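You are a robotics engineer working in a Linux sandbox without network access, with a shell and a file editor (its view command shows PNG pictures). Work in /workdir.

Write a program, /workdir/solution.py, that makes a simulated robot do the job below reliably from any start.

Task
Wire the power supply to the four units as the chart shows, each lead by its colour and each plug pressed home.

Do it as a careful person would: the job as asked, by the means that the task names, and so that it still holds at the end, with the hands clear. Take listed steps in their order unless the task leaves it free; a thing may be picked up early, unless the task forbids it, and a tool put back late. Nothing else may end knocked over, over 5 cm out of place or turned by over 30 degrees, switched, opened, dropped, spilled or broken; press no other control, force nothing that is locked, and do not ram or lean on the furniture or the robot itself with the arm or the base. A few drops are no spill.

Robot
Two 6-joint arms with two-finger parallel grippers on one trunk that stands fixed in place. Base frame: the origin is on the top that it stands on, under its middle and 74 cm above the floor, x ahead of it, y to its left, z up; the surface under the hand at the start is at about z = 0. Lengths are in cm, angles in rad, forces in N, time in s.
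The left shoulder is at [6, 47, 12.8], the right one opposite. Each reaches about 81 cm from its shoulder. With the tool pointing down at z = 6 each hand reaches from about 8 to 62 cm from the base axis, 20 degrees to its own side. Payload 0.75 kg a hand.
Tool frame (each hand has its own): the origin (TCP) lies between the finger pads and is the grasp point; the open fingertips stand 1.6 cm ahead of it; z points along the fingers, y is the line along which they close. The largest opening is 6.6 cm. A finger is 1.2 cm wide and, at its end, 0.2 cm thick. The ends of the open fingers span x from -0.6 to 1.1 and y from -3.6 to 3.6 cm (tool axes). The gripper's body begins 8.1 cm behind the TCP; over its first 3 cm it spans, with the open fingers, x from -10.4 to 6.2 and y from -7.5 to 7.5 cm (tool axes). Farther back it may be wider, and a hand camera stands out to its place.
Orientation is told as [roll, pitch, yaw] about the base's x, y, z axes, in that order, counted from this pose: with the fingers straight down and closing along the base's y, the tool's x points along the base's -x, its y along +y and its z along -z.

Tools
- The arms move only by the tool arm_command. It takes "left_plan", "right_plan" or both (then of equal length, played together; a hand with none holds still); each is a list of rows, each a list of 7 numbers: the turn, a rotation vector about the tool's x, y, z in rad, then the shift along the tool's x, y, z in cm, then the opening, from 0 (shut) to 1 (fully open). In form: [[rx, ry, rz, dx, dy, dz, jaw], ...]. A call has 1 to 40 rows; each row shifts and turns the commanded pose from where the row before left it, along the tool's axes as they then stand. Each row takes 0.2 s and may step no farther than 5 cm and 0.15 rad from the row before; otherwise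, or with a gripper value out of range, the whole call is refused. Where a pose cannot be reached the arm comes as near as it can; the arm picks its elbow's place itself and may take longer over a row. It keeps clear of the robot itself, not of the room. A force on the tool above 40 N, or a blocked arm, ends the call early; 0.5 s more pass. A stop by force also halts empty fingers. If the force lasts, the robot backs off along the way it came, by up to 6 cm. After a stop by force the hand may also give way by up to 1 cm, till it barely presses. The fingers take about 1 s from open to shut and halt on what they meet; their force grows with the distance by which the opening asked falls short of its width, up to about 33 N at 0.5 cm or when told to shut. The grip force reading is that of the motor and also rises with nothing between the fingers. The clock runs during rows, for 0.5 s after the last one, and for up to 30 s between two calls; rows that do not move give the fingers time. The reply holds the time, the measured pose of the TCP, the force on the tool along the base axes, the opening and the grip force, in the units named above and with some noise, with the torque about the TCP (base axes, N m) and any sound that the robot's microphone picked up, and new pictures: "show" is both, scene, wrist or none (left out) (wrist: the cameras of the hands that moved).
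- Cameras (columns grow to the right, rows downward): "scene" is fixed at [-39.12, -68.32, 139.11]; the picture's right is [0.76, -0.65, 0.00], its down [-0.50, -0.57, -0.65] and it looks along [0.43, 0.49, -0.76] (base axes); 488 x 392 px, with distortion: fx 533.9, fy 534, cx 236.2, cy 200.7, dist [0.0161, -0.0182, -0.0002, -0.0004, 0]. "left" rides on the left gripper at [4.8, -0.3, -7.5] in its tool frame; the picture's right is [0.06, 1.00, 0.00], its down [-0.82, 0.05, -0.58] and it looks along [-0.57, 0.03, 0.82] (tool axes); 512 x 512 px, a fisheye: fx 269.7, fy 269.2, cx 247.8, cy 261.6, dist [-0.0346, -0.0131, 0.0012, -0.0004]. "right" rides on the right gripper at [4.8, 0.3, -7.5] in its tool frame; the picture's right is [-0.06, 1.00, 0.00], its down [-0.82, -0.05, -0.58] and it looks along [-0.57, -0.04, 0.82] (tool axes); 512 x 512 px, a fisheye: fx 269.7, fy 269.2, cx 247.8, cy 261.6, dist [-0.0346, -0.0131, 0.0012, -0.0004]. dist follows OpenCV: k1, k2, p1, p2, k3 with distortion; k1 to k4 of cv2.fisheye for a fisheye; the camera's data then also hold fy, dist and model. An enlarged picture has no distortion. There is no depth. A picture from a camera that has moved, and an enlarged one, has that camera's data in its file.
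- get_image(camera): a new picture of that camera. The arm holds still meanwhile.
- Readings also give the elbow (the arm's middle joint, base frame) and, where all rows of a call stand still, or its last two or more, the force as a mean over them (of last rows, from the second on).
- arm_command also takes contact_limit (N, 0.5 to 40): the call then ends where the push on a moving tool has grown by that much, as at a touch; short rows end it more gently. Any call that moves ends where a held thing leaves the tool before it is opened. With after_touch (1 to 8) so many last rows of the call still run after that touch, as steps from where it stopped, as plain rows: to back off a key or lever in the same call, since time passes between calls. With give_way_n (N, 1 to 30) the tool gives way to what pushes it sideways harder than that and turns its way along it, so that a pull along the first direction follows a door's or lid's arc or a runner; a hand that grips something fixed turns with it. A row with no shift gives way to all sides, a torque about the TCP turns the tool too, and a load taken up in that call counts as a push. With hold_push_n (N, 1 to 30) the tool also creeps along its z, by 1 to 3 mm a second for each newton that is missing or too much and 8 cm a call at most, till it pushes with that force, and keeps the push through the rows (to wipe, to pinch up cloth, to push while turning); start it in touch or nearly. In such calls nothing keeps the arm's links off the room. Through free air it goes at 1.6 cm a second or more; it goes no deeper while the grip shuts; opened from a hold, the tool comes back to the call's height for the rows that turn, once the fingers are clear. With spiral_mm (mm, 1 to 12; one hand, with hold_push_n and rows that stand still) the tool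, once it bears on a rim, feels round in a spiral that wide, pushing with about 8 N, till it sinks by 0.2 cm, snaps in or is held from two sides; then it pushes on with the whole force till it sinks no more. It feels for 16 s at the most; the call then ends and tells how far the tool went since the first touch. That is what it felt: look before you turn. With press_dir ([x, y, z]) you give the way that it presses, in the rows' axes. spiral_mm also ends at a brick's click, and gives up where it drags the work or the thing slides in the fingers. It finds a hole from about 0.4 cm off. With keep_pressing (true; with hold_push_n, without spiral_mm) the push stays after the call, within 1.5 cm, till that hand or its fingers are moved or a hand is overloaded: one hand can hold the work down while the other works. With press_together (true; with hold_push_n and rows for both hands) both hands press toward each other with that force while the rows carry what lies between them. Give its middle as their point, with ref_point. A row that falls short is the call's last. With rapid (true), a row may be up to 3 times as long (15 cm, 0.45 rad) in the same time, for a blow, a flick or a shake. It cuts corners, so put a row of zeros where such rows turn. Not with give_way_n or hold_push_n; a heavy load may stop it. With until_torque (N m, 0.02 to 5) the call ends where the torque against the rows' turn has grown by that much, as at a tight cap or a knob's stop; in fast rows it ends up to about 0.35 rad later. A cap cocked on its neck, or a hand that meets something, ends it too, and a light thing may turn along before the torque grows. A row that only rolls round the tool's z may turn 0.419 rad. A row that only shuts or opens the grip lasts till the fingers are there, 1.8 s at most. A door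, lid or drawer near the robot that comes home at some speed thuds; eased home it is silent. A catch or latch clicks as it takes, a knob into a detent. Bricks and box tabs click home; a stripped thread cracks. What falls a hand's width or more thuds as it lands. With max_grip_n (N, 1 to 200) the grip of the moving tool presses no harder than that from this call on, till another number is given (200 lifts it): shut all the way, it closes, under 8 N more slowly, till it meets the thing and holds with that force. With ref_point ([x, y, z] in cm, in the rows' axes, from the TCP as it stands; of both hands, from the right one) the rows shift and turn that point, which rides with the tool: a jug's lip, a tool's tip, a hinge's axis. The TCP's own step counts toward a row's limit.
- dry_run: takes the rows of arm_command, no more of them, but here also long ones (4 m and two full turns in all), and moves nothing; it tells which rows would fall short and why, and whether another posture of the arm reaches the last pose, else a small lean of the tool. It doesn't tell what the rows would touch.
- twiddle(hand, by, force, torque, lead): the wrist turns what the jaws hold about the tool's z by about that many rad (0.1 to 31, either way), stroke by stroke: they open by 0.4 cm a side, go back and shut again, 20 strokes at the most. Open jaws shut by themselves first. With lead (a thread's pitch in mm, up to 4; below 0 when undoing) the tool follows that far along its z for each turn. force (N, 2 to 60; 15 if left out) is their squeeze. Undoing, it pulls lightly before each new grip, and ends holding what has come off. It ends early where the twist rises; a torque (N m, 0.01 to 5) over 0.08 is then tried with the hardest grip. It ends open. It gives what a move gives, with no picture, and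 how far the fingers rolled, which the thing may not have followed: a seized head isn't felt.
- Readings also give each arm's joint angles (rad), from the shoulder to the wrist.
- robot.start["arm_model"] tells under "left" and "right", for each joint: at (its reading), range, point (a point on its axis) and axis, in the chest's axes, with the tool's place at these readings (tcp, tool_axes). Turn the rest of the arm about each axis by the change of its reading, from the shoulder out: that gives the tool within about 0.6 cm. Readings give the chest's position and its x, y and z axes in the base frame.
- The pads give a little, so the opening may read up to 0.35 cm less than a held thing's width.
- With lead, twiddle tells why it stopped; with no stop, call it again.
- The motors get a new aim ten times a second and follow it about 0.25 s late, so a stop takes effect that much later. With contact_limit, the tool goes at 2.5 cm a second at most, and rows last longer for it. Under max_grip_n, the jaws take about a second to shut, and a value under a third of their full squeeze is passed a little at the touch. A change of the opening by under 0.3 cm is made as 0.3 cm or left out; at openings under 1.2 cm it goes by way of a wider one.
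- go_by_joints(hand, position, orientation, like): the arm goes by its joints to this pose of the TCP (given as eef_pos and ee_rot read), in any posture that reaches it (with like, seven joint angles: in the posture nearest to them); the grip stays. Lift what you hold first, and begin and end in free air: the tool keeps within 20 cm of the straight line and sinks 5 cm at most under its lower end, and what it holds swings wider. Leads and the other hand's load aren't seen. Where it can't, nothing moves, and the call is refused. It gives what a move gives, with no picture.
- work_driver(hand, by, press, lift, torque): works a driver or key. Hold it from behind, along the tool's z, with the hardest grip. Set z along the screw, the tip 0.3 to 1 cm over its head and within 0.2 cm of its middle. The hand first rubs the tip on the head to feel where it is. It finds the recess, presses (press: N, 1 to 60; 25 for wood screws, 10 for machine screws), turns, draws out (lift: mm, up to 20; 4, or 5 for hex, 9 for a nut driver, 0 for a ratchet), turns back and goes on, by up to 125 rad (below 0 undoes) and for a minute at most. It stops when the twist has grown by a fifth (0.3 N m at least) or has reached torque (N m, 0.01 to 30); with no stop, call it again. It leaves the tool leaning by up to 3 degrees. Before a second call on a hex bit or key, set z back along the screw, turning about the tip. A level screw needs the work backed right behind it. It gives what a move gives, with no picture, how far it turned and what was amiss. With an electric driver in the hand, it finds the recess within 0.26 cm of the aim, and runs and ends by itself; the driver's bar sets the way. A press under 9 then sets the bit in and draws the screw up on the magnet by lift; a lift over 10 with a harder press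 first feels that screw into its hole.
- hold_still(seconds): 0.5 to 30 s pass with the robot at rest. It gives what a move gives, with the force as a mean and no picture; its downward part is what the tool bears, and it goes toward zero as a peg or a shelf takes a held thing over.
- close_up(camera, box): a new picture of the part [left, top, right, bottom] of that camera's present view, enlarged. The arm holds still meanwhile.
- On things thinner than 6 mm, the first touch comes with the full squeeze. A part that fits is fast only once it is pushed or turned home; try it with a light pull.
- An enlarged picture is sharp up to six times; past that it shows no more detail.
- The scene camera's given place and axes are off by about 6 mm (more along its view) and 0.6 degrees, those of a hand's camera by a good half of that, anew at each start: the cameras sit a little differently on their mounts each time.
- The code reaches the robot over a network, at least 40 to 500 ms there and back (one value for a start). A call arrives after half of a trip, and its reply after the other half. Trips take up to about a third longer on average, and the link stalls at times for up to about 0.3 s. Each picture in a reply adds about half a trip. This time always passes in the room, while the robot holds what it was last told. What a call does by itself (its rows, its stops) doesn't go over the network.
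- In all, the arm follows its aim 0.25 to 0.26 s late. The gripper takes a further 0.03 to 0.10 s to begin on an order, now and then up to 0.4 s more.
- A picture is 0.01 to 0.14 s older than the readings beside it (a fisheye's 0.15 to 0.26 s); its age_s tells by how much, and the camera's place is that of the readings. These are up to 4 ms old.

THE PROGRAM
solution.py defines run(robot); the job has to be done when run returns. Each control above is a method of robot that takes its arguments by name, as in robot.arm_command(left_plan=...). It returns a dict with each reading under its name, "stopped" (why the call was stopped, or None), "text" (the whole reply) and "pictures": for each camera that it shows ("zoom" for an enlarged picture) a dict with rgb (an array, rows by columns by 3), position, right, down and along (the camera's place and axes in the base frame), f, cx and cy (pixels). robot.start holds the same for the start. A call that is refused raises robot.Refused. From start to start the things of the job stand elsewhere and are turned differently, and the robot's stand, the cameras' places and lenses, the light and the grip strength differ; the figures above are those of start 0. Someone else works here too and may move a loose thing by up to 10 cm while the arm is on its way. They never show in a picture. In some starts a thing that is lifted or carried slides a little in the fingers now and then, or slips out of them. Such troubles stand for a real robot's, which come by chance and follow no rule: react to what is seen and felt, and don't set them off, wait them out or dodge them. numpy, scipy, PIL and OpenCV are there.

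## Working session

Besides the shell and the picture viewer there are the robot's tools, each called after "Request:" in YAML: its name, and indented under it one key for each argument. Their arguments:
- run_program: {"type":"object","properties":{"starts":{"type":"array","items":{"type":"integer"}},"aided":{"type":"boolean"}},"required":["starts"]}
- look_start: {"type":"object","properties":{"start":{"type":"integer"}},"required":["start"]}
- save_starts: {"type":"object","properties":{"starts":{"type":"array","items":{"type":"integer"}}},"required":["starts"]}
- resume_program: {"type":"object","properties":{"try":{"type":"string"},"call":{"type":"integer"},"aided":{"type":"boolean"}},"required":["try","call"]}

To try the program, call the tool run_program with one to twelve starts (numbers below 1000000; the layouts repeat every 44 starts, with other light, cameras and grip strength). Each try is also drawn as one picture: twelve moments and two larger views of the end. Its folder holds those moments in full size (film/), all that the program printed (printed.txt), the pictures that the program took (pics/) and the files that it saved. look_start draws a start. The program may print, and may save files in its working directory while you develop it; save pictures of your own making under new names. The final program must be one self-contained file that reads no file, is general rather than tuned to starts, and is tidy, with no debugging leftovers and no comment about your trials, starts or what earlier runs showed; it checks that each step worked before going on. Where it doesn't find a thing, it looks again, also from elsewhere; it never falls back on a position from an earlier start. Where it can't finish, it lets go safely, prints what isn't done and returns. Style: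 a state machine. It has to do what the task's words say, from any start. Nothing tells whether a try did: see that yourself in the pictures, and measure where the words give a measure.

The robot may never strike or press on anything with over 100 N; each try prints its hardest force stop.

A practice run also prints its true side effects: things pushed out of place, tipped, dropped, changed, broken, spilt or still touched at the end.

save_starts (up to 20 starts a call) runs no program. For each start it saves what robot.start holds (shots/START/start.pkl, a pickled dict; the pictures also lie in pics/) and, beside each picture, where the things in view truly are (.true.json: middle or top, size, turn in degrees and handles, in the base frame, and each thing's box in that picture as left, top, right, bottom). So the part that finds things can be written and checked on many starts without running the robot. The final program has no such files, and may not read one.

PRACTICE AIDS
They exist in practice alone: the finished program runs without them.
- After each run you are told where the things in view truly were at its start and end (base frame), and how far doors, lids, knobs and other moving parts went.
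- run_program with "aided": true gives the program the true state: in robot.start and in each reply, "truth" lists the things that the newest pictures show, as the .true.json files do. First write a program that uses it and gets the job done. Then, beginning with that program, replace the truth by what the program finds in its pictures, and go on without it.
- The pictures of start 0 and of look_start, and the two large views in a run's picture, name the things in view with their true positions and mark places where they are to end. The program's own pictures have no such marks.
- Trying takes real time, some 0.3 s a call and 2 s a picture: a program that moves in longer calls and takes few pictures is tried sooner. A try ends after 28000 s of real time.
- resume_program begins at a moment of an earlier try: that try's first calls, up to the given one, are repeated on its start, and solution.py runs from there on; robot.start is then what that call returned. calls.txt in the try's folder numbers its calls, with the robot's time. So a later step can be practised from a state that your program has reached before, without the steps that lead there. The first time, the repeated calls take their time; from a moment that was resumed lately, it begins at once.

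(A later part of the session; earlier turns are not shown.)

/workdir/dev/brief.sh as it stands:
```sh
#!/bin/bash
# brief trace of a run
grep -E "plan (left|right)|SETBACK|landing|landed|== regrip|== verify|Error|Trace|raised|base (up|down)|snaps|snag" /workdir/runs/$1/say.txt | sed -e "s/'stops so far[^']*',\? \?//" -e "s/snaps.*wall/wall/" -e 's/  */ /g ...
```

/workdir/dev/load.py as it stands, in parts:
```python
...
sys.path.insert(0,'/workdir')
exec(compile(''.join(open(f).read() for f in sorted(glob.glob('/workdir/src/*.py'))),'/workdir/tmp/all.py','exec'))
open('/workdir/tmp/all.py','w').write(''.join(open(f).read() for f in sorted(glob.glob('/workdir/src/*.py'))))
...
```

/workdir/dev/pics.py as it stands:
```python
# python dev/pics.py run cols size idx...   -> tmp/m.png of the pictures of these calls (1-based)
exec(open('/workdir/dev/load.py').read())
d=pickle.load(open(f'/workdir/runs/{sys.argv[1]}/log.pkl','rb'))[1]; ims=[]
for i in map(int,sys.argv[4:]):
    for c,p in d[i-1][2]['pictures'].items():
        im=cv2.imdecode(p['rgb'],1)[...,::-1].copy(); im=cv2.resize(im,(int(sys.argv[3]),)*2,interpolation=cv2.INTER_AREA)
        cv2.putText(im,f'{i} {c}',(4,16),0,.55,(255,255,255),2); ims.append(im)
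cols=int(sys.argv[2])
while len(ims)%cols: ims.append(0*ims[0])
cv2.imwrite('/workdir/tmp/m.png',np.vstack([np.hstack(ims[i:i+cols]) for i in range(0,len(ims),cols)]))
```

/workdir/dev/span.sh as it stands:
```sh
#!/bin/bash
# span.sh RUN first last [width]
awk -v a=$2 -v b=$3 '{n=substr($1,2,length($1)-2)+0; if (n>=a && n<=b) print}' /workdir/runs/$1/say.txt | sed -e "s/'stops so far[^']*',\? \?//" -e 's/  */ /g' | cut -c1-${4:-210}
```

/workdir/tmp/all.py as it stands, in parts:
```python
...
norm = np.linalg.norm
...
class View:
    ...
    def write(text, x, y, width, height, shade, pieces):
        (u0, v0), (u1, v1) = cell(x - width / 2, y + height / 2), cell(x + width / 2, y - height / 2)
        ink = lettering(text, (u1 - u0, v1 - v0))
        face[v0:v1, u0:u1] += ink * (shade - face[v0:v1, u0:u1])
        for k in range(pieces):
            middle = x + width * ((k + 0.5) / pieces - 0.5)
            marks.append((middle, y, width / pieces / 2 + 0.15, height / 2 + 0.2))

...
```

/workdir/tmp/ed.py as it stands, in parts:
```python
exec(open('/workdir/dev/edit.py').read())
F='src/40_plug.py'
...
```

```bash
cd /workdir && dev/brief.sh 022_start7 150 | head -50; echo; dev/brief.sh 022_start3 150 | grep -B3 -A1 "limit at"; cat src/45_cord.py
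```

```text
[44] plan right -105 cost 5.4 red [35.65 -1.04 0.48] [19.97 -1.25 0.64] 
[67] plan left 58 cost 6.6 yellow [12.25 33.65 0.66] HEATER 
[68] !! SETBACK pick the left arm was stopped ["left : row 15 (row 15: the arm would meet the robot's body; short by 0.9 cm and 0.0 rad)"]
[77] plan left 58 cost 6.4 yellow [12.27 33.7 0.62] HEATER 
[78] !! SETBACK pick the left arm was stopped ["left : row 11 (row 11: the arm would meet the robot's body; short by 0.5 cm and 0.105 rad)"]
[87] plan left 52 cost 6.4 yellow [12.26 33.75 0.65] HEATER 
[88] !! SETBACK pick the left arm was stopped ["left : row 17 (row 17: the arm would meet the robot's body; short by 1.8 cm and 0.0 rad)"]
[96] plan left 52 cost 4.4 blue [32.16 53.9 1.08] PUMP 
[111] landing [32.82 44.63 0.64] ax[0.5 0.87 0. ] s0.00
[112] landed TRUE [24.9, 29.9, 9.6] y114 t7 [32.9, 36.4, 1.8] y157 t44
[140] plan left 52 cost 4.1 blue [31.36 35.56 1.4 ] B 
[183] plan left -90 cost 4.9 yellow [14.05 29.94 0.74] [ 5.37 19.08 0.64] 
[207] plan left 52 cost 6.3 yellow [ 5.52 19.26 1.09] HEATER 
[229] landing [10.16 18.62 0.64] ax[-0.87 0.5 0. ] s0.00
[230] landed TRUE [15.7, 11.1, 1.1] y-109 t65 [25.2, 10.6, 8.9] y-59 t2
[258] plan left 52 cost 5.6 yellow [15.11 10.93 1.02] C 
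[273] !! SETBACK pick the yellow plug lies too close to something []
[280] plan left 58 cost 5.8 yellow [15.66 10.86 1.13] C 
[295] !! SETBACK pick the yellow plug lies too close to something []
[313] plan right 90 cost 4.9 green [25.84 -9. 0.53] [10.33 -8.77 0.64] 
[334] plan left 52 cost 6.7 green [10.91 -8.53 1.69] BRUSH 
[353] landing [ 8.52 17.46 0.64] ax[-0.94 -0.34 0. ] s0.00
[354] landed TRUE [25.0, 23.1, 9.3] y10 t5 [12.8, 16.0, 1.1] y96 t65
[392] == regrip green t=520 wall=1709
[424] plan left 64 cost 5.1 green [12.3 15.96 1.07] D 
[459] == regrip green t=588 wall=2020
[490] plan right 90 cost 5.0 red [21.52 -1.43 0.71] [15.79 -7.2 0.64] 
[512] plan left 58 cost 13.2 red [29.9 3.36 0.26] LAMP 
[527] !! SETBACK carry the left arm has no free way []
[566] plan right 52 cost 18.4 red [14.75 -7.09 0.61] LAMP 
[590] !! SETBACK carry the right arm was stopped ['heard: thud', 'stopped in row 6 (right hand): the held thing left the tool; the commanded pose is n
[598] plan right 90 cost 5.4 red [16.78 -7.01 0.7 ] [ 8.06 -14.78 0.64] 
[619] plan left 52 cost 10.4 red [ 8.2 -14.53 0.31] LAMP 
[639] landing [ 8.74 22.49 0.64] ax[-0.94 0.34 0. ] s0.00
[640] landed TRUE [24.7, 17.2, 8.9] y-66 t2 [10.5, 22.3, 1.4] y41 t57
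[666] !! SETBACK find_plugs the left arm was stopped ['stopped in row 5 (left hand): the force on the tool passed its limit at 40 N  measured one']
[668] !! SETBACK find_plugs the left arm was stopped ['stopped in row 6 (left hand): the force on the tool passed its limit at 40 N  measured one']
[670] !! SETBACK find_plugs the left arm was stopped ['stopped in row 5 (left hand): the force on the tool passed its limit at 40 N  measured one']
[672] !! SETBACK find_plugs the left arm was stopped ['stopped in row 5 (left hand): the force on the tool passed its limit at 40 N  measured one']
[674] !! SETBACK find_plugs the left arm was stopped ['stopped in row 5 (left hand): the force on the tool passed its limit at 40 N  measured one']
[676] !! SETBACK find_plugs the left arm was stopped ['stopped in row 5 (left hand): the force on the tool passed its limit at 40 N  measured one']
[678] !! SETBACK find_plugs the left arm was stopped ['stopped in row 5 (left hand): the force on the tool passed its limit at 40 N  measured one']
[680] !! SETBACK find_plugs the left arm was stopped ['stopped in row 5 (left hand): the force on the tool passed its limit at 40 N  measured one']
[682] !! SETBACK find_plugs the left arm was stopped ['stopped in row 5 (left hand): the force on the tool passed its limit at 40 N  measured one']
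[684] !! SETBACK find_plugs the left arm was stopped ['stopped in row 6 (left hand): the force on the tool passed its limit at 40 N  measured one']
[698] plan left 44 cost 1.8 red [15.49 25.37 6.5 ] A 
[700] !! SETBACK pick the red plug is not where it was ['heard: pop', ]
[710] plan left -90 cost 11.3 red [12.11 22.33 1.36] [35.02 8.81 0.64] overhang 11.3 
[718] !! SETBACK relay the left arm has no free way []
[720] !! SETBACK relay the left arm has no free way []

[132] plan left 52 cost 9.2 yellow [15.69 24.13 0.6 ] HEATER 
[147] landing [18.18 -5.81 0.64] ax[-0.87 -0.5 0. ] s0.00
[148] landed TRUE [32.9, 2.6, 9.9] y15 t2 [22.1, -6.2, 1.1] y113 t65
[176] !! SETBACK find_plugs the left arm was stopped ['stopped in row 4 (left hand): the force on the tool passed its limit at 40 N  measured one']
[182] plan right 52 cost 8.3 yellow [22.3 -5.96 1.09] C 


# ---------------------------------------------------------------- cords

CORD_LENGTH = 27
BENDS = np.array([(0.0, 0.0)] + [(rad(bend), (k + ring / 2) * np.pi / 4)
                                 for ring, bend in enumerate((10, 22, 40)) for k in range(8)])


def cord_between(first, second):
    """The likely run of a cord from one plug to the other."""
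    t = np.linspace(0, 1, 19)[:, None]
    a, b = first.at(RELIEF_END), second.at(RELIEF_END)
    for swell in np.arange(2.0, 20.0):
        run = (1 - t) ** 2 * (a * (1 + 2 * t) - 3 * t * swell * first.axis) \
            + t ** 2 * (b * (3 - 2 * t) - 3 * (1 - t) * swell * second.axis)
        if norm(np.diff(run, axis=0), axis=1).sum() > CORD_LENGTH:
            break
    return np.maximum(run, [-np.inf, -np.inf, CORD_RADIUS])


class CordTracer(PlugFinder):
    """Follows a cord through the views, a centimetre at a time, keeping the likeliest runs."""

    def _misfits(self, points):
        """For each view, how badly the points fit its patches; a hidden point counts as half a miss."""
        misfits = []
        for view in self.views:
            depth = view.sample(view.colour_depth(self.colour), view.pixels(points), -9)
            miss = np.clip(0.1 - depth * norm(points - view.pose.p, axis=1) / view.focal[0], 0, None) ** 2
            misfits.append(np.where(self._seen(view, points), miss / (miss + 0.2), 0.35))
        return np.array(misfits)

    def _impossible(self, points):
        local = self.base.local(points)[:, None]
        in_block = np.all((local > BLOCKS[:, 0]) & (local < BLOCKS[:, 1]), axis=2).any(axis=1)
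        in_foot = (norm((local - FEET)[..., :2], axis=2).min(axis=1) < FOOT_RADIUS) & (points[:, 2] < 1)
        return in_block | in_foot

    def trace(self, plug, twin=None):
        """The cord's run from the plug (to its twin, if that is known), and how many views show each point of it."""
        runs, ways, costs = plug.at(RELIEF_END)[None, None], -plug.axis[None], np.zeros(1)
        bends, rounds = BENDS.T[..., None]
        for left in range(CORD_LENGTH - 1, -1, -1):
            u = unit(np.cross(ways, [0.02, 0.01, 1.0]))[:, None]
            v = np.cross(ways[:, None], u)
            ways = np.cos(bends) * ways[:, None] + np.sin(bends) * (np.cos(rounds) * u + np.sin(rounds) * v)
            points, ways = (runs[:, -1:] + ways).reshape(-1, 3), ways.reshape(-1, 3)
            costs = (costs[:, None] + 2 * BENDS[:, 0] ** 2).ravel() + self._misfits(points).sum(axis=0) \
                + 2 * self._impossible(points) + 4 * np.clip(CORD_RADIUS - points[:, 2], 0, None) ** 2
            outlook = costs
            if twin is not None:
                near = min(left, 2)
                lacking = norm(points - twin.at(RELIEF_END - near), axis=1) - (left - near)
                outlook = costs + 0.7 * np.clip(lacking, 0, None) ** 2
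            order = np.argsort(outlook)[:4000]
            cells = np.round(np.c_[points / 0.4, ways / 0.5][order]).astype(np.int64) @ 997 ** np.arange(6)
            kept = order[np.sort(np.unique(cells, return_index=True)[1])[:500]]
            runs = np.concatenate([runs[kept // len(BENDS)], points[kept, None]], axis=1)
            ways, costs = ways[kept], costs[kept]
        return runs[0], np.sum(self._misfits(runs[0]) < 0.3, axis=0)
```

```bash
cd /workdir && dev/span.sh 022_start8 821 878 215 | grep -v "note " ; dev/span.sh 022_start8 570 586 215
```

```text
[821] look right marks 5 tool [ 16.42 -13.47 13.53] resid [-0.03 -0.02 -0.06]
[821] == make_plan yellow t=1409 wall=4357
[821] plan right 58 cost 8.5 yellow [ 16.98 -12.45 0.88] C 
[821] == pick yellow t=1409 wall=4357
[823] loose [ 16.96 -12.57 0.64] ax[ 0.17 -0.98 -0.07] s0.97 inhand [ 0.25 -0.61 8.93] F 4.3 TRUE [16.8, -12.6, 0.7] y-171 t90 [22.7, 3.0, 6.0] y48 t1
[825] loose [ 16.98 -12.56 0.64] ax[ 0.17 -0.98 -0.13] s0.97 inhand [ 0.48 -0.15 3.2 ] F -4.4 TRUE [16.8, -12.6, 0.7] y-171 t90 [22.7, 3.0, 6.0] y48 t1
[830] loose [ 16.95 -12.51 0.64] ax[ 0.17 -0.99 -0.02] s0.97 inhand [ 0.09 -0.04 1.37] F -2.7 TRUE [16.8, -12.6, 0.7] y-171 t90 [22.7, 3.0, 6.0] y48 t1
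[833] loose [ 16.94 -12.53 0.64] ax[ 0.17 -0.99 -0.02] s0.97 inhand [-0.17 0.04 1.47] F 1.8 TRUE [16.8, -12.6, 0.7] y-171 t90 [22.7, 3.0, 6.0] y48 t1
[836] loose [ 16.94 -12.55 0.64] ax[ 0.17 -0.99 -0.02] s0.97 inhand [0.04 0.05 1.15] F 1.5 TRUE [16.8, -12.6, 0.7] y-171 t90 [22.7, 3.0, 6.0] y48 t1
[837] grip 0.0 1.15 [ 16.89 -11.93 1.69]
[838] picked 1.15 [0.04 0.05 1.15] ax[ 0.85 -0. 0.53] s0.97
[838] == carry yellow t=1428 wall=4408
[839] == insert yellow t=1433 wall=4445
[840] look right marks 0 tool [31.01 10.11 10.47] resid [-0. 0. -0.]
[841] held [0.04 0.05 1.15] ax[ 0.85 -0. 0.53] s0.97 change inf world [30.78 11.05 9.85] ax[-0.02 0.01 -1. ] s0.97 tip [-0.68 0.17 2.98] TRUE [30.7, 11.0, 9.7] y136 t4 [22.7, 3.1, 6.0] y47 t1
[843] look right marks 0 tool [31.24 10.15 9.14] resid [ 0. -0. 0.]
[844] held [-1.55 0.36 3.73] ax[0.68 0.02 0.73] s0.78 change 3.66 world [30.2 14.02 8.52] ax[-0.07 0.26 -0.96] s0.78 tip [-1.36 3.7 1.74] TRUE [31.0, 11.0, 8.3] y135 t4 [22.7, 3.1, 6.0] y47 t1
[846] look right marks 0 tool [32.02 7.46 7.78] resid [-0. 0. 0.]
[847] held [-1.55 0.36 3.73] ax[0.68 0.02 0.73] s0.78 change inf world [31.01 10.98 6.04] ax[-0.02 -0.02 -1. ] s0.78 tip [-0.44 0.02 -0.82] TRUE [31.8, 8.0, 6.8] y138 t21 [22.7, 3.1, 6.0] y47 t1
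[848] nudge [ 0.33 -0.02 1.14] tip [-0.12 -0.04 -0.08] F [-0.7 2.9 -8. ] 1.15
[849] nudge [0.09 0.03 0.36] tip [0.55 0.05 0.85] F [10.2 14.9 -2.2] 1.15
[850] nudge [-0.41 -0.04 -0.45] tip [ 0.61 -0.08 0.77] F [11.6 15.1 -1.7] 1.15
[851] nudge [-0.45 0.06 -0.39] tip [ 0.4 -0.1 0.71] F [10.7 12.7 1. ] 1.15
[852] nudge [-0.3 0.08 -0.38] tip [0.01 0.06 0.64] F [10.4 12.6 1.6] 1.15
[853] nudge [-0.01 -0.05 -0.33] tip [-0.04 0.04 0.52] F [ 8.8 11.3 1.8] 1.15
[853] bear 13.0 [32.37 7.36 8.56]
[854] nudge [-0.04 -0.27 -1.17] tip [-0.35 -0.28 0.27] F [ -6.3 -10. 2.6] 1.15
[855] nudge [ 0.13 -0.1 -1.16] tip [-0.31 -0.25 -0.16] F [ -7.4 -10.4 8.7] 1.15
[856] nudge [ 0.11 -0.04 -0.76] tip [-0.15 -0.23 -0.49] F [-7. -9.5 12.1] 1.15
[856] pecked 0.49
[856] == press yellow t=1450 wall=4564
[856] bear 23.0 [32.37 7.36 8.56]
[857] nudge [-0.08 -0.17 -1.16] tip [-0.11 -0.08 -0.94] F [-2. -5. 16.] 1.15
[858] nudge [-0.12 -0.3 -1.16] tip [-0.16 0.2 -1.13] F [ 2.5 3.1 19. ] 1.15
[859] nudge [ 0.01 -0.37 -0.72] tip [-0.19 0.25 -1.19] F [ 3.9 7.6 21.9] 1.15
[859] bear 25.9 [32.37 7.36 8.56]
[860] nudge [ 0.04 -0.4 -0.72] tip [-0.22 0.3 -1.24] F [ 4.4 10.8 23.7] 1.15
[861] relax [] [32.16 7.62 7.33] [8.6 7.7 5.6]
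[862] look right marks 0 tool [32.16 7.62 7.33] resid [-0. 0. -0.]
[863] held [-1.55 0.36 3.73] ax[0.68 0.02 0.73] s0.78 change inf world [31.2 11.21 5.7 ] ax[-0.01 0.02 -1. ] s0.78 tip [-0.22 0.33 -1.17] TRUE [31.9, 8.3, 6.5] y140 t38 [22.7, 3.1, 6.0] y47 t1
[863] == release yellow t=1458 wall=4637
[864] relax [] [32.07 7.7 7.31] [5.5 6.6 3. ]
[865] grip 2.6 2.55 [32.12 7.69 7.35]
[866] == inspect yellow t=1463 wall=4671
[867] look right marks 8 tool [32.48 2.91 11.25] resid [-0.02 0. 0.03]
[868] seated C None dist 19 TRUE [30.9, 8.5, 5.2] y-91 t90 [22.7, 3.1, 6.0] y47 t2
[871] look left marks 14 tool [35.66 18.36 17.91] resid [-0. 0. -0.]
[872] seated C None dist 25 TRUE [30.9, 8.5, 5.2] y-91 t90 [22.7, 3.1, 6.0] y47 t2
[874] look left marks 13 tool [18.94 10.83 14.25] resid [-0.05 -0.01 0. ]
[875] seated C None dist 25 TRUE [30.9, 8.5, 5.2] y-91 t90 [22.7, 3.1, 6.0] y47 t2
[877] look left marks 15 tool [27.3 18.29 18.5 ] resid [ 0. 0. -0.]
[878] seated C None dist 25 TRUE [30.9, 8.5, 5.2] y-91 t90 [22.7, 3.1, 6.0] y47 t2
[878] == choose_lead yellow t=1485 wall=4720
[878] == find_plugs yellow t=1485 wall=4720
[573] loose [23.53 -6.92 1.33] ax[-0.43 -0.81 -0.4 ] s0.97 inhand [ 0.2 -0.21 0.88] F 0.8 TRUE [21.9, 9.6, 6.0] y59 t0 [23.4, -7.0, 1.1] y162 t68
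[574] grip 0.0 1.15 [23.5 -6.51 2.02]
[575] picked 1.15 [ 0.2 -0.21 0.88] ax[ 0.9 -0.01 0.44] s0.97
[575] == carry red t=980 wall=2943
[576] == insert red t=989 wall=3002
[577] look left marks 12 tool [29.94 24.6 10.19] resid [-0.02 0.01 -0.02]
[578] held [0.23 0.03 1.1 ] ax[ 0.95 -0.01 -0.3 ] s0.90 change 1.51 world [29.95 23.72 9.49] ax[ 0.02 0.7 -0.71] s0.90 tip [0.13 1.28 3.33] TRUE [21.9, 9.6, 6.0] y59 t0 [29.8, 23.4, 9.5] y-10 t45
[578] !! SETBACK insert the red plug has turned too far in the fingers []
[578] == recover red t=989 wall=3008
[579] relax [] [29.88 24.63 10.03] [-2.6 -0.4 3. ]
[580] == relay red t=992 wall=3022
[584] relax [] [ 4.62 19.82 1.94] [ 0.7 -0.8 4.6]
[585] grip 2.6 2.55 [ 4.63 19.83 1.92]
[586] == choose_lead red t=1004 wall=3085
[586] == find_plugs red t=1004 wall=3085
```

```bash
cd /workdir && python dev/pics.py 022_start8 4 400 840 841 843 844 && grep -h -A1 "== insert" runs/022_start*/say.txt | grep look | awk '{print $5}' | sort -n | uniq -c | tr '\n' ' '; grep -h "held" runs/022_start*/say.txt | grep -c "change inf"; grep -h "  held" runs/022_start*/say.txt | wc -l; cat src/30_base.py | sed -n 1,181p
```

```text
      4 0       1 4       6 5       4 6       9 7       5 8       4 9      11 10       7 11      13 12      14 13       9 14       7 15       4 16       2 17       2 18       3 19       3 20       3 21       1 23       1 25 22
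374


# ---------------------------------------------------------------- the machine base

# Its own frame: x runs from socket A to socket D, y from the units to the supply, z up from the table.
TOP = 4.6
COLUMNS = np.array([-9.9, -3.3, 3.3, 9.9])
SUPPLY_ROW, UNIT_ROW = 5.5, -3.9
SOCKETS = np.array([(x, y, TOP) for y in (SUPPLY_ROW, UNIT_ROW) for x in COLUMNS])
SOCKET_NAMES = ["A", "B", "C", "D", "PUMP", "BRUSH", "LAMP", "HEATER"]
UNIT_LABEL_HEIGHTS = [1.16, 0.96, 1.18, 0.82]
BLOCKS = np.array([[(-13.5, 2.5, 0.7), (13.5, 9.0, TOP)], [(-14.2, -9.8, 0.7), (14.2, 9.8, 1.1)]]
                  + [[(x - 2.7, -8.7, 0.7), (x + 2.7, -1.3, TOP)] for x in COLUMNS])
FEET, FOOT_RADIUS = np.array([(x, y, 0.0) for x in (-12.5, 12.5) for y in (-8.1, 8.1)]), 0.9
FACE_LOW, FACE_HIGH = np.array([-15.0, -10.5]), np.array([15.0, 10.5])
FINE, COARSE = 20, 6
LETTER_WIDTHS = dict(zip("ABCDEHLMOPRSTUVWY24 ", (72, 72, 72, 72, 67, 72, 61, 83, 78, 67, 72, 67, 61, 72, 67, 94,
                                                  67, 56, 56, 28)))


def lettering(text, size):
    """Ink cover of text in bold capitals, stretched to fill size = (columns, rows)."""
    font, letters = ImageFont.load_default(100), []
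    for letter in text:
        cell = np.zeros((72, LETTER_WIDTHS[letter]), np.uint8)
        if letter != " ":
            sheet = Image.new("L", (160, 160))
            ImageDraw.Draw(sheet).text((20, 10), letter, fill=255, font=font, stroke_width=3)
            left, right = (2, 2) if letter in "ATVWY" else (4, 4) if letter in "COS24" else (7, 4)
            cell[:, left:-right] = sheet.crop(sheet.getbbox()).resize((cell.shape[1] - left - right, 72))
        letters.append(cell)
    strip = Image.fromarray(np.hstack(letters))
    return np.asarray(strip.crop(strip.getbbox()).resize(size, Image.BOX), np.float32) / 255


def draw_top_face():
    """The brightness of the base's top plane as printed, and the marks on it (middle, half size)."""
    scale = 5 * FINE
    face = np.full(((FACE_HIGH - FACE_LOW) * scale).astype(int)[::-1], 0.8, np.float32)
    marks = []

    def cell(x, y):
        return int(round((x - FACE_LOW[0]) * scale)), int(round((FACE_HIGH[1] - y) * scale))

    def write(text, x, y, width, height, shade, pieces):
        (u0, v0), (u1, v1) = cell(x - width / 2, y + height / 2), cell(x + width / 2, y - height / 2)
        ink = lettering(text, (u1 - u0, v1 - v0))
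        face[v0:v1, u0:u1] += ink * (shade - face[v0:v1, u0:u1])
        for k in range(pieces):
            middle = x + width * ((k + 0.5) / pieces - 0.5)
            marks.append((middle, y, width / pieces / 2 + 0.15, height / 2 + 0.2))

    cv2.rectangle(face, cell(*BLOCKS[0, 0, :2]), cell(*BLOCKS[0, 1, :2]), 1.0, -1)
    write("POWER SUPPLY  24 V", 0.0, 8.23, 10.46, 0.7, 0.2, 4)
    for k, x in enumerate(COLUMNS):
        dark = k % 2 == 0
        cv2.rectangle(face, cell(*BLOCKS[2 + k, 0, :2]), cell(*BLOCKS[2 + k, 1, :2]), 0.4 if dark else 1.1, -1)
        write(SOCKET_NAMES[k], x - 1.99, 5.51, 1.54, 1.68, 0.2, 1)
        write(SOCKET_NAMES[4 + k], x + 0.01, -7.31, 4.65, UNIT_LABEL_HEIGHTS[k], 1.5 if dark else 0.2, 3)
    for x, y, _ in SOCKETS:
        cv2.circle(face, cell(x, y), int(0.4 * scale), 0.9, -1)
        cv2.circle(face, cell(x, y), int(0.33 * scale), 0.25, -1)
        marks.append((x, y, 0.7, 0.7))
    return face, np.array(marks)


def detail(image, free):
    """Local contrast of a brightness image; zero where it is not free."""
    weight = free.astype(np.float32)
    shade = np.log(image + 0.03 * np.mean(image) + 1e-3) * weight
    surround = cv2.GaussianBlur(shade, (0, 0), 4) / (cv2.GaussianBlur(weight, (0, 0), 4) + 1e-3)
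    band = (shade - surround) * weight
    return band / (np.sqrt(cv2.GaussianBlur(band * band, (0, 0), 5)) + 0.06)


def peak_of(scores):
    """Best score and its place (column, row) between the cells; the place is None on the border."""
    _, best, _, (u, v) = cv2.minMaxLoc(scores)
    if not (0 < u < scores.shape[1] - 1 and 0 < v < scores.shape[0] - 1):
        return best, None
    shifts = [0.5 * (a - b) / min(a + b - 2 * best, -1e-9)
              for a, b in ((scores[v, u - 1], scores[v, u + 1]), (scores[v - 1, u], scores[v + 1, u]))]
    return best, np.array([u, v]) + shifts


class BaseFinder:
    """Finds where a picture was taken from, in the base's frame, by the print on the base's top."""

    def __init__(self):
        face, self.marks = draw_top_face()
        extent = FACE_HIGH - FACE_LOW
        self.fine = cv2.resize(face, (extent * FINE).astype(int), interpolation=cv2.INTER_AREA)
        coarse = cv2.GaussianBlur(cv2.resize(face, (extent * COARSE).astype(int), interpolation=cv2.INTER_AREA),
                                  (0, 0), 0.6)
        self.coarse = detail(coarse, np.ones_like(coarse))

    @staticmethod
    def _flatten(view, grey, camera, low, high, scale):
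        """The picture laid onto the top plane, and where that is of use."""
        columns, rows = np.round((high - low) * scale).astype(int)
        x, y = np.meshgrid(low[0] + (np.arange(columns) + 0.5) / scale, high[1] - (np.arange(rows) + 0.5) / scale)
        local = camera.local(np.dstack([x, y, np.full_like(x, TOP)]))
        pixels = view.pixels_of_local(local)
        steep = camera.p[2] - TOP > 0.17 * norm(local, axis=-1)
        return view.sample(grey, pixels), (view.sample(view.free, pixels) > 0) & steep

    def _search(self, view, grey, guesses, reach):
        """The guesses, each shifted to where the whole top plane matches best, the best first."""
        found = []
        for camera in guesses:
            flat, free = self._flatten(view, grey, camera, FACE_LOW - reach, FACE_HIGH + reach, COARSE)
            scores = cv2.matchTemplate(detail(flat, free), self.coarse, cv2.TM_CCORR)
            _, best, _, (u, v) = cv2.minMaxLoc(scores)
            found.append((best, camera.shifted([reach - u / COARSE, v / COARSE - reach, 0])))
        return [camera for _, camera in sorted(found, key=lambda pair: -pair[0])]

    def _match_marks(self, view, grey, camera, reach):
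        """Marks (base frame) and the pixels at which they are seen."""
        points, pixels = [], []
        for x, y, half_x, half_y in self.marks:
            first = np.round(np.array([x - half_x - FACE_LOW[0], FACE_HIGH[1] - y - half_y]) * FINE).astype(int)
            size = np.round(np.array([half_x, half_y]) * 2 * FINE).astype(int)
            if not view.sample(view.free, view.pixels([[x, y, TOP]], camera))[0]:
                continue
            corner = np.array([FACE_LOW[0] + first[0] / FINE, FACE_HIGH[1] - (first[1] + size[1]) / FINE])
            flat, free = self._flatten(view, grey, camera, corner - reach, corner + size / FINE + reach, FINE)
            rim = int(round(reach * FINE))
            if free[rim:-rim, rim:-rim].mean() < 0.9:
                continue
            step = norm(view.pixels([[x + 0.1, y, TOP], [x, y + 0.1, TOP]], camera)
                        - view.pixels([x, y, TOP], camera), axis=1)
            blur = np.clip(0.09 * FINE / (step + 1e-6), 0.5, 4.0)
            pattern = cv2.GaussianBlur(self.fine[first[1] - 10:first[1] + size[1] + 10,
                                                 first[0] - 10:first[0] + size[0] + 10],
                                       (0, 0), sigmaX=blur[0], sigmaY=blur[1])[10:-10, 10:-10]
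            score, place = peak_of(cv2.matchTemplate(flat, pattern, cv2.TM_CCOEFF_NORMED))
            if place is not None and score > 0.66:
                shift = (place - rim) / FINE
                points.append([x, y, TOP])
                pixels.append(view.pixels([x + shift[0], y - shift[1], TOP], camera))
        return np.array(points), np.array(pixels)

    def _refine(self, view, grey, camera, prior, spread):
        for reach in (0.9, 0.5, 0.3):
            points, pixels = self._match_marks(view, grey, camera, reach)
            if len(points) < 3:
                return camera, points[:0], None
            noise = (0.3 + 0.02 * view.focal[0] / norm(points - camera.p, axis=1))[:, None]

            def misses(x):
                return (view.pixels(points, prior.nudged(x)) - pixels) / noise

            def cost(x, softness):
                miss = misses(x)
                damped = miss / (1 + np.sum(miss ** 2, axis=1, keepdims=True) / softness ** 2) ** 0.4
                return np.r_[damped.ravel(), x / spread]

            fit = least_squares(cost, prior.offset_to(camera), args=(10 * reach,), x_scale=spread, max_nfev=40)
            camera = prior.nudged(fit.x)
        good = norm(misses(fit.x), axis=1) < 3
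        return camera, points[good], np.linalg.inv(fit.jac.T @ fit.jac)

    def locate(self, view, prior, spread, reach=2.5, yaws=(0.0,), tilts=(0.0,), enough=7):
        """The camera's pose, the marks that agree with it and its covariance, starting from prior."""
        grey = view.rgb.astype(np.float32).mean(axis=2)
        shrink = view.focal[0] / max(prior.p[2] - TOP, 10.0) / FINE
        if shrink > 1.5:
            grey = cv2.GaussianBlur(grey, (0, 0), min(0.35 * shrink, 1.5))
        about = SOCKETS[np.argmin(norm(SOCKETS - prior.p, axis=1))] if reach < 5 else np.zeros(3)
        guesses = []
        for yaw, tilt in itertools.product(yaws, tilts):
            spin = turn(UP * yaw)
            guesses.append(Pose(spin @ prior.R @ turn([tilt, 0, 0]), about + spin @ (prior.p - about)))
        best = None
        for guess in self._search(view, grey, guesses, reach)[:3]:
            result = self._refine(view, grey, guess, prior if reach < 5 else guess, spread)
            if best is None or len(result[1]) > len(best[1]):
                best = result
            if len(best[1]) >= enough:
                break
        return best
```

View /workdir/tmp/m.png

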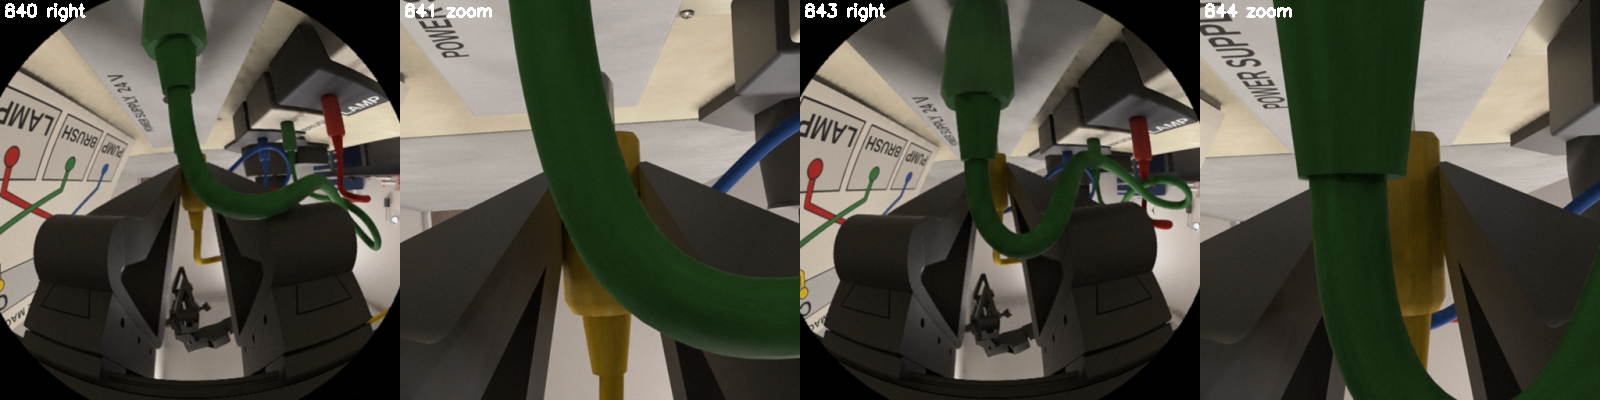

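```bash
cd /workdir && cat > dev/t_snd.py <<'EOF'
import pickle,glob,re,numpy as np,collections
np.set_printoptions(precision=1,suppress=True,linewidth=170)
for f in sorted(glob.glob('/workdir/runs/022_start*/log.pkl')):
    first,log=pickle.load(open(f,'rb'))
    st={}
    for l in open(f.replace('log.pkl','say.txt')):
        m=re.match(r'\[(\d+)\] == (\w+)',l)
        if m: st[int(m[1])+1]=m[2]
    cur=None; out=[]; keys=set(); last={}
    for i,(n,kw,r) in enumerate(log,1):
        if i in st:
            cur=st[i]
            if cur in('release','regrip'): out.append(cur[:3].upper())
        h=re.findall(r'heard: ([^\n]*)',r['text'])
        if h: out.append(f'{h[0]}@{cur[:4]}'); keys|=set(r)
        for t in r.get('truth',[]):
            if t['name'].endswith('lead'): last[t['name']]=t['centre']
        for c in ('red','blue','green','yellow'):
            p=[t['centre'] for t in r.get('truth',[]) if t['name']==c+' plug']
            if len(p)==2: last[c]=np.array(p)
    print(f.split('/')[-2],' '.join(out))
    for c in ('red','blue','green','yellow'):
        if c in last and abs(last[c][:,2]-6).max()<.3:
            d=last[c][1]-last[c][0]; u=d/np.linalg.norm(d); m=np.array(last[c+' lead'])-last[c].mean(0)
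            print('    ',c,f'span {np.linalg.norm(d):.0f} along {m@u:.1f} aside {np.cross(u,m)[2]:.1f} z {m[2]+6:.1f}',end='')
    print()
print(keys)
EOF
python dev/t_snd.py; grep -h "  seated" runs/022_start*/say.txt | grep -v None | sed -e 's/.*ax\[ *\([-0-9.]*\) *\([-0-9.]*\) *\([-0-9.]*\) *\] s\([0-9.]*\) gap \([-0-9.]*\) dist \([0-9]*\).*/\1 \2 \3 \4 \5 \6/' > tmp/seated.txt; python -c "
import numpy as np
d=np.loadtxt('/workdir/tmp/seated.txt'); t=np.degrees(np.arcsin(np.hypot(d[:,0],d[:,1]).clip(0,1)))
for lo,hi in((0,4),(4,8),(8,12),(12,90)):
  for s0,s1 in((.6,.75),(.75,.85),(.85,1.1)):
    m=(t>=lo)&(t<hi)&(d[:,3]>=s0)&(d[:,3]<s1)
    if m.any(): print(lo,hi,s0,m.sum(),np.percentile(d[m,4],[0,10,50,90,100]).round(2))
"; grep -h "  seated" runs/022_start*/say.txt | grep -c None
```

```text
022_start0 snap@pres REL snap@pres REL snap@pres REL snap@pres REL REG REL snap@pres REL REG REL thud@carr snap@pres REL snap@pres REL snap@inse REL REG REL REG REL
     red span 16 along -0.7 aside 2.8 z 12.5     blue span 11 along -0.2 aside -3.8 z 8.1     green span 16 along -0.2 aside 2.5 z 7.8     yellow span 11 along -2.7 aside -0.7 z 8.1
022_start1 snap@pres REL snap@pres REL snap@pres REL snap@inse REL snap@pres REL snap@pres REL snap@pres REL
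     red span 16 along -0.5 aside 0.0 z 10.8     green span 16 along 0.4 aside -1.1 z 13.4     yellow span 11 along -1.6 aside 3.5 z 7.9
022_start10 snap@inse REL snap@pres REL REG REL snap@pres REL snap@pres REL REG REL snap@pres REL REG REL snap@pres REL snap@pres REL snap@pres
     red span 16 along -0.4 aside 3.2 z 7.4     blue span 11 along -0.7 aside 1.6 z 13.9     green span 16 along 0.8 aside -1.6 z 10.6     yellow span 11 along -1.7 aside 3.3 z 11.0
022_start13 snap@pres REL REG REL snap@pres REL snap@pres REL REG REL snap@pres REL snap@pres REL snap@pres REL REG REG REL REG REL REG REG REL REG REG REL
     blue span 11 along 0.4 aside 1.6 z 14.1     green span 16 along -0.0 aside -3.2 z 8.6     yellow span 11 along -0.2 aside -1.4 z 13.6
022_start15 snap@pres REL snap@pres REL snap@pres REL snap@pres REL snap@pres REL snap@pres REL snap@pres REL snap@pres REL REG REL REG REL REG REL REG REG REG REL REG REL
     red span 16 along -0.0 aside 2.8 z 7.8     blue span 11 along -0.8 aside -1.3 z 7.8     green span 16 along -0.3 aside 2.0 z 13.3     yellow span 11 along 0.4 aside -0.9 z 13.5
022_start16 snap@pres REL snap@pres REL snap@pres REL snap@pres REL snap@pres REL snap@pres REL snap@pres REL snap@pres REL REG REL REG REL REG REL REG REL
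     red span 16 along 0.1 aside -2.4 z 10.7     blue span 11 along 1.0 aside -3.1 z 11.3     green span 16 along 0.4 aside 3.7 z 9.3     yellow span 12 along 0.5 aside -1.5 z 9.1
022_start3 snap@pres REL snap@pres REL snap@pres REL REL REG snap@pres REL snap@pres REL thud@carr snap@pres REL REL snap@pres REL snap@pres REL
     red span 16 along -0.8 aside 3.3 z 11.4     blue span 11 along 1.0 aside 5.3 z 8.9     green span 16 along -1.3 aside 2.0 z 7.2     yellow span 12 along 0.1 aside 2.7 z 8.1
022_start4 snap@inse REL snap@pres REL snap@pres REL REG REL snap@pres REL REG REL snap@pres REL REG REL snap@pres REL snap@pres REL snap@pres REL REG REL REG REL REG REL REG REL REG REL REG
     red span 16 along 2.0 aside -0.1 z 11.3     blue span 12 along -1.0 aside 3.4 z 8.5     green span 16 along -0.4 aside 2.7 z 11.0     yellow span 11 along 1.5 aside -1.8 z 7.2
022_start6 snap@pres REL snap@pres REL snap@pres REL snap@pres REL snap@pres REL snap@pres REL snap@pres REL snap@pres REL
     red span 16 along 0.6 aside 4.0 z 9.2     blue span 11 along 0.7 aside -1.7 z 13.7     green span 16 along -0.2 aside -2.0 z 9.4     yellow span 11 along -0.8 aside 4.3 z 8.0
022_start7 snap@pres REL snap@pres REL snap@pres REL snap@pres REL REG REL snap@pres REL REG REL thud@carr snap@pres REL pop@pick thud@find REL
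     blue span 11 along -1.1 aside 3.8 z 6.3
022_start8 snap@pres REL snap@pres REL snap@pres REL snap@pres REL snap@pres REL snap@pres REL snap@pres REL REG REL REL
     red span 16 along -2.3 aside 1.1 z 10.6     blue span 12 along 0.9 aside 1.7 z 9.9     green span 16 along 0.4 aside -2.8 z 8.9
022_start9 snap@pres REL snap@pres REL REG REL snap@pres REL REG REL snap@pres REL snap@pres REL REG REL snap@pres REL REG REL snap@pres REL snap@pres REL REG REL REG REL REG REL REG REL REG REL REG
     red span 16 along -1.3 aside 3.5 z 10.0     blue span 11 along -0.8 aside 1.1 z 14.1     green span 16 along -0.3 aside -1.3 z 8.5     yellow span 11 along -1.2 aside 3.6 z 7.8
{'left_moment', 'left_contact_force', 'left_opening', 'heard', 'chest axes', 'stopped', 'right_joint angles', 'left_elbow', 'right_opening', "right joints allow a turn about the tool's z of", 'text', 'left_gripper_force', 'left_eef_pos', 'right_ee_rot', 'right_moment', 'right_contact_force', "left joints allow a turn about the tool's z of", 't', 'left_joint angles', 'pictures', 'truth', 'left_ee_rot', 'right_gripper_force', 'right_elbow', 'chest position', 'right_eef_pos'}
0 4 0.6 6 [-0.07 -0.06  0.01  0.22  0.28]
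0 4 0.75 14 [-0.1  -0.08  0.08  0.12  0.13]
0 4 0.85 241 [-0.53 -0.06  0.05  0.21  0.47]
4 8 0.6 4 [-0.16 -0.09  0.08  0.42  0.56]
4 8 0.75 13 [-0.24 -0.14  0.05  0.55  0.87]
4 8 0.85 114 [-0.43 -0.15 -0.02  0.13  0.88]
8 12 0.6 3 [-0.09 -0.07  0.01  0.01  0.01]
8 12 0.75 2 [-0.07 -0.07 -0.06 -0.06 -0.06]
8 12 0.85 22 [-0.28 -0.08  0.02  0.1   0.82]
12 90 0.6 4 [-0.64 -0.42  0.16  1.37  1.86]
12 90 0.75 13 [-0.66 -0.14  0.45  1.26  1.26]
12 90 0.85 16 [0.05 0.16 0.72 1.21 1.27]
37
```

```bash
cd /workdir && cat dev/edit.py && cp -r src tmp/src_022 && cat > tmp/e1.py <<'EOF'
exec(open('/workdir/dev/edit.py').read())
def rep(f, a, b):
    p='/workdir/src/'+f; s=open(p).read(); assert s.count(a)==1,(f,a,s.count(a)); open(p,'w').write(s.replace(a,b))
def span(f, a, b, new):
    p='/workdir/src/'+f; s=open(p).read(); assert s.count(a)==1,(f,a,s.count(a)); i=s.index(a); j=s.index(b,i+1) if b else len(s); open(p,'w').write(s[:i]+new+s[j:])
EOF
sed -n 2,10p tmp/e1.py > dev/ed.py; cat src/20_view.py | sed -n 1,122p; cat dev/hook.py
```

```text
def sub(path, old, new):
    path='/workdir/'+path; s=open(path).read(); assert s.count(old)==1,(path,old[:60],s.count(old)); open(path,'w').write(s.replace(old,new))
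def between(path, start, end, new):
    """replace from start up to (not including) end"""
    path='/workdir/'+path; s=open(path).read(); assert s.count(start)==1,(path,start,s.count(start))
    i=s.index(start); j=len(s) if end is None else s.index(end,i+1); open(path,'w').write(s[:i]+new+s[j:])


# ---------------------------------------------------------------- pictures

# Corners of one finger: x, distance from its pad's plane, z (tool axes).
FINGER_HULL = np.array([(-0.6, -0.03, 1.65), (0.8, -0.03, 1.65), (0.8, 0.2, 1.65), (-0.6, 0.2, 1.65),
                        (2.35, 0.45, -4.3), (2.4, 2.55, -4.3), (-2.8, 0.45, -4.6), (2.2, 2.9, -5.0),
                        (-2.0, 0.7, -7.2), (1.8, 0.7, -7.2), (1.8, 2.9, -7.2)])

# Each lead's colour as (red minus green, yellow minus blue) once the light's tint is taken out.
HUES = {"red": (0.66, 0.34), "blue": (-0.2, -0.58), "yellow": (0.13, 0.72), "green": (-0.42, 0.13)}


class View:
    """One picture with its lens and the best estimate of where it was taken from."""

    def __init__(self, picture, mount=None, opening=0.0, light=None):
        self.rgb = np.ascontiguousarray(picture["rgb"], np.uint8)
        self.size = np.array(self.rgb.shape[1::-1])
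        self.focal = np.array([picture["f"], picture.get("fy", picture["f"])], float)
        self.centre = np.array([picture["cx"], picture["cy"]], float)
        self.fisheye = picture.get("model") == "fisheye"
        self.dist = np.array(picture.get("dist", np.zeros(4)), float)
        axes = np.column_stack([picture["right"], picture["down"], picture["along"]])
        self.pose = Pose(Rotation.from_matrix(axes).as_matrix(), picture["position"])
        self.free = np.ones(self.rgb.shape[:2], np.uint8)
        if self.fisheye:
            rows, cols = np.indices(self.free.shape)
            self.free[np.hypot(cols - self.centre[0], rows - self.centre[1]) > 1.02 * self.focal[0]] = 0
        if mount is not None:
            self._mask_gripper(mount, opening)
        self.light = self._light() if light is None else light
        self.marks = 0
        self._outlines = {}

    def _light(self):
        """The colour of the picture's bright parts."""
        value = self.rgb.max(axis=2)
        white = np.percentile(value, 90)
        bright = self.rgb[value >= 0.5 * white] + 1.0
        return np.median(bright / bright.mean(axis=1, keepdims=True), axis=0) * (white + 1)

    def colour_depth(self, colour):
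        """For each pixel, how many pixels it lies inside (above 0) or outside a patch of that colour."""
        if colour not in self._outlines:
            tinted = cv2.GaussianBlur(self.rgb.astype(np.float32), (0, 0), 0.6 if self.fisheye else 1.0) / self.light
            r, g, b = np.moveaxis(tinted / (tinted.max(axis=2, keepdims=True) + 0.05), 2, 0)
            hue = complex(*HUES[colour])
            ratio = ((r - g) + 1j * ((r + g) / 2 - b)) / hue
            share = ratio.real - 2 * np.maximum(np.abs(ratio.imag) - 0.16, 0)
            share = cv2.resize(share.astype(np.float32), None, fx=2, fy=2)
            inside = (share > 0.52).astype(np.uint8)
            inside = cv2.morphologyEx(inside, cv2.MORPH_OPEN, np.ones((3, 3), np.uint8))
            holes, count = ndimage.label(inside == 0)
            inside[(np.bincount(holes.ravel()) < 60)[holes]] = 1
            depth = np.where(inside, cv2.distanceTransform(inside, cv2.DIST_L2, 5) - 0.5,
                             0.5 - np.minimum(cv2.distanceTransform(1 - inside, cv2.DIST_L2, 5), 400))
            self._outlines[colour] = cv2.resize(depth / 2, tuple(self.size), interpolation=cv2.INTER_AREA)
        return self._outlines[colour]

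    def blobs(self, colour, least=1.5):
        """The thickest places of the patches of that colour: pixels and radii in pixels."""
        depth = cv2.GaussianBlur(self.colour_depth(colour), (0, 0), 0.7)
        rows, cols = np.nonzero((depth >= least) & (depth >= ndimage.maximum_filter(depth, 5)) & (self.free > 0))
        found = np.zeros((0, 3))
        for spot in sorted(zip(cols, rows, depth[rows, cols] + 0.5), key=lambda spot: -spot[2]):
            if np.all(norm(found[:, :2] - spot[:2], axis=1) > 2.5 * found[:, 2]):
                found = np.vstack([found, spot])
        return found[:, :2], found[:, 2]

    def _bend(self, r):
        """Radius in the picture, in focal lengths, of a ray's angle (fisheye) or tangent (otherwise)."""
        k, r2 = self.dist, r * r
        if self.fisheye:
            return r * (1 + r2 * (k[0] + r2 * (k[1] + r2 * (k[2] + r2 * k[3]))))
        r2 = np.minimum(r2, 1.0)
        return r * (1 + r2 * (k[0] + r2 * k[1]))

    def pixels_of_local(self, c):
        side = np.hypot(c[..., 0], c[..., 1]) + 1e-9
        if self.fisheye:
            r = self._bend(np.minimum(np.arctan2(side, c[..., 2]), 1.5))
        else:
            r = self._bend(side / np.maximum(c[..., 2], 1e-2))
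        return c[..., :2] * (r / side)[..., None] * self.focal + self.centre

    def pixels(self, points, pose=None):
        return self.pixels_of_local((pose or self.pose).local(points))

    def rays(self, pixels):
        xy = (np.asarray(pixels, float) - self.centre) / self.focal
        bent = norm(xy, axis=-1) + 1e-9
        r = bent.copy()
        for _ in range(6):
            r = np.minimum(r + bent - self._bend(r), 1.5 if self.fisheye else np.inf)
        angle = r if self.fisheye else np.arctan(r)
        local = np.concatenate([xy * (np.sin(angle) / bent)[..., None], np.cos(angle)[..., None]], axis=-1)
        return local @ self.pose.R.T

    def on_plane(self, pixels, height):
        rays = self.rays(pixels)
        return self.pose.p + rays * ((height - self.pose.p[2]) / np.minimum(rays[..., 2:], -1e-3))

    def sample(self, image, pixels, outside=0):
        uv = np.asarray(pixels, np.float32)
        grid = uv if uv.ndim == 3 else uv.reshape(-1, 1, 2)
        values = cv2.remap(image, grid, None, cv2.INTER_LINEAR, borderValue=outside)
        return values.reshape(uv.shape[:-1] + image.shape[2:])

    def shows(self, points):
        """Whether the points fall inside the picture and clear of the gripper."""
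        return self.sample(self.free, self.pixels(np.atleast_2d(points))) > 0

    def _mask_gripper(self, mount, opening):
        for side in (-1, 1):
            corners = (FINGER_HULL + [0, opening / 2, 0]) * [1, side, 1]
            for a, b, c in itertools.combinations(mount.local(corners), 3):
                outline = np.concatenate([np.linspace(p, q, 8) for p, q in ((a, b), (b, c), (c, a))])
                outline = outline[outline[:, 2] > 0.3]
                if len(outline) > 2:
                    polygon = np.clip(self.pixels_of_local(outline), -9000, 9000)
                    cv2.fillPoly(self.free, [np.round(polygon).astype(np.int32)], 0)


import pickle, time as _time
np.set_printoptions(precision=2, suppress=True, linewidth=170)
LOG = []
def say(*a):
    with open('say.txt', 'a') as f: print(f'[{len(LOG)}]', *a, file=f)
class Logged:
    def __init__(s, robot):
        s._r = robot; s.start = robot.start; s.Refused = robot.Refused; s.truth = robot.start.get('truth', []); s.first = s._pack(robot.start)
    def _pack(s, rep):
        rep = dict(rep)
        rep['pictures'] = {c: dict(p, rgb=cv2.imencode('.png', p['rgb'])[1]) for c, p in rep.get('pictures', {}).items()}
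        return rep
    def __getattr__(s, name):
        def call(**kw):
            rep = getattr(s._r, name)(**kw)
            if rep.get('truth'): s.truth = rep['truth']
            LOG.append((name, kw, s._pack(rep)))
            return rep
        return call
    def save(s): pickle.dump((s.first, LOG), open('log.pkl', 'wb'))
    def things(s, name): return [t for t in s.truth if t['name'] == name]
def extra(rep): return [l for l in rep['text'].split('\n') if not l.startswith(('left_', 'right_', 'chest', 't:', 'left joints', 'right joints'))]
```

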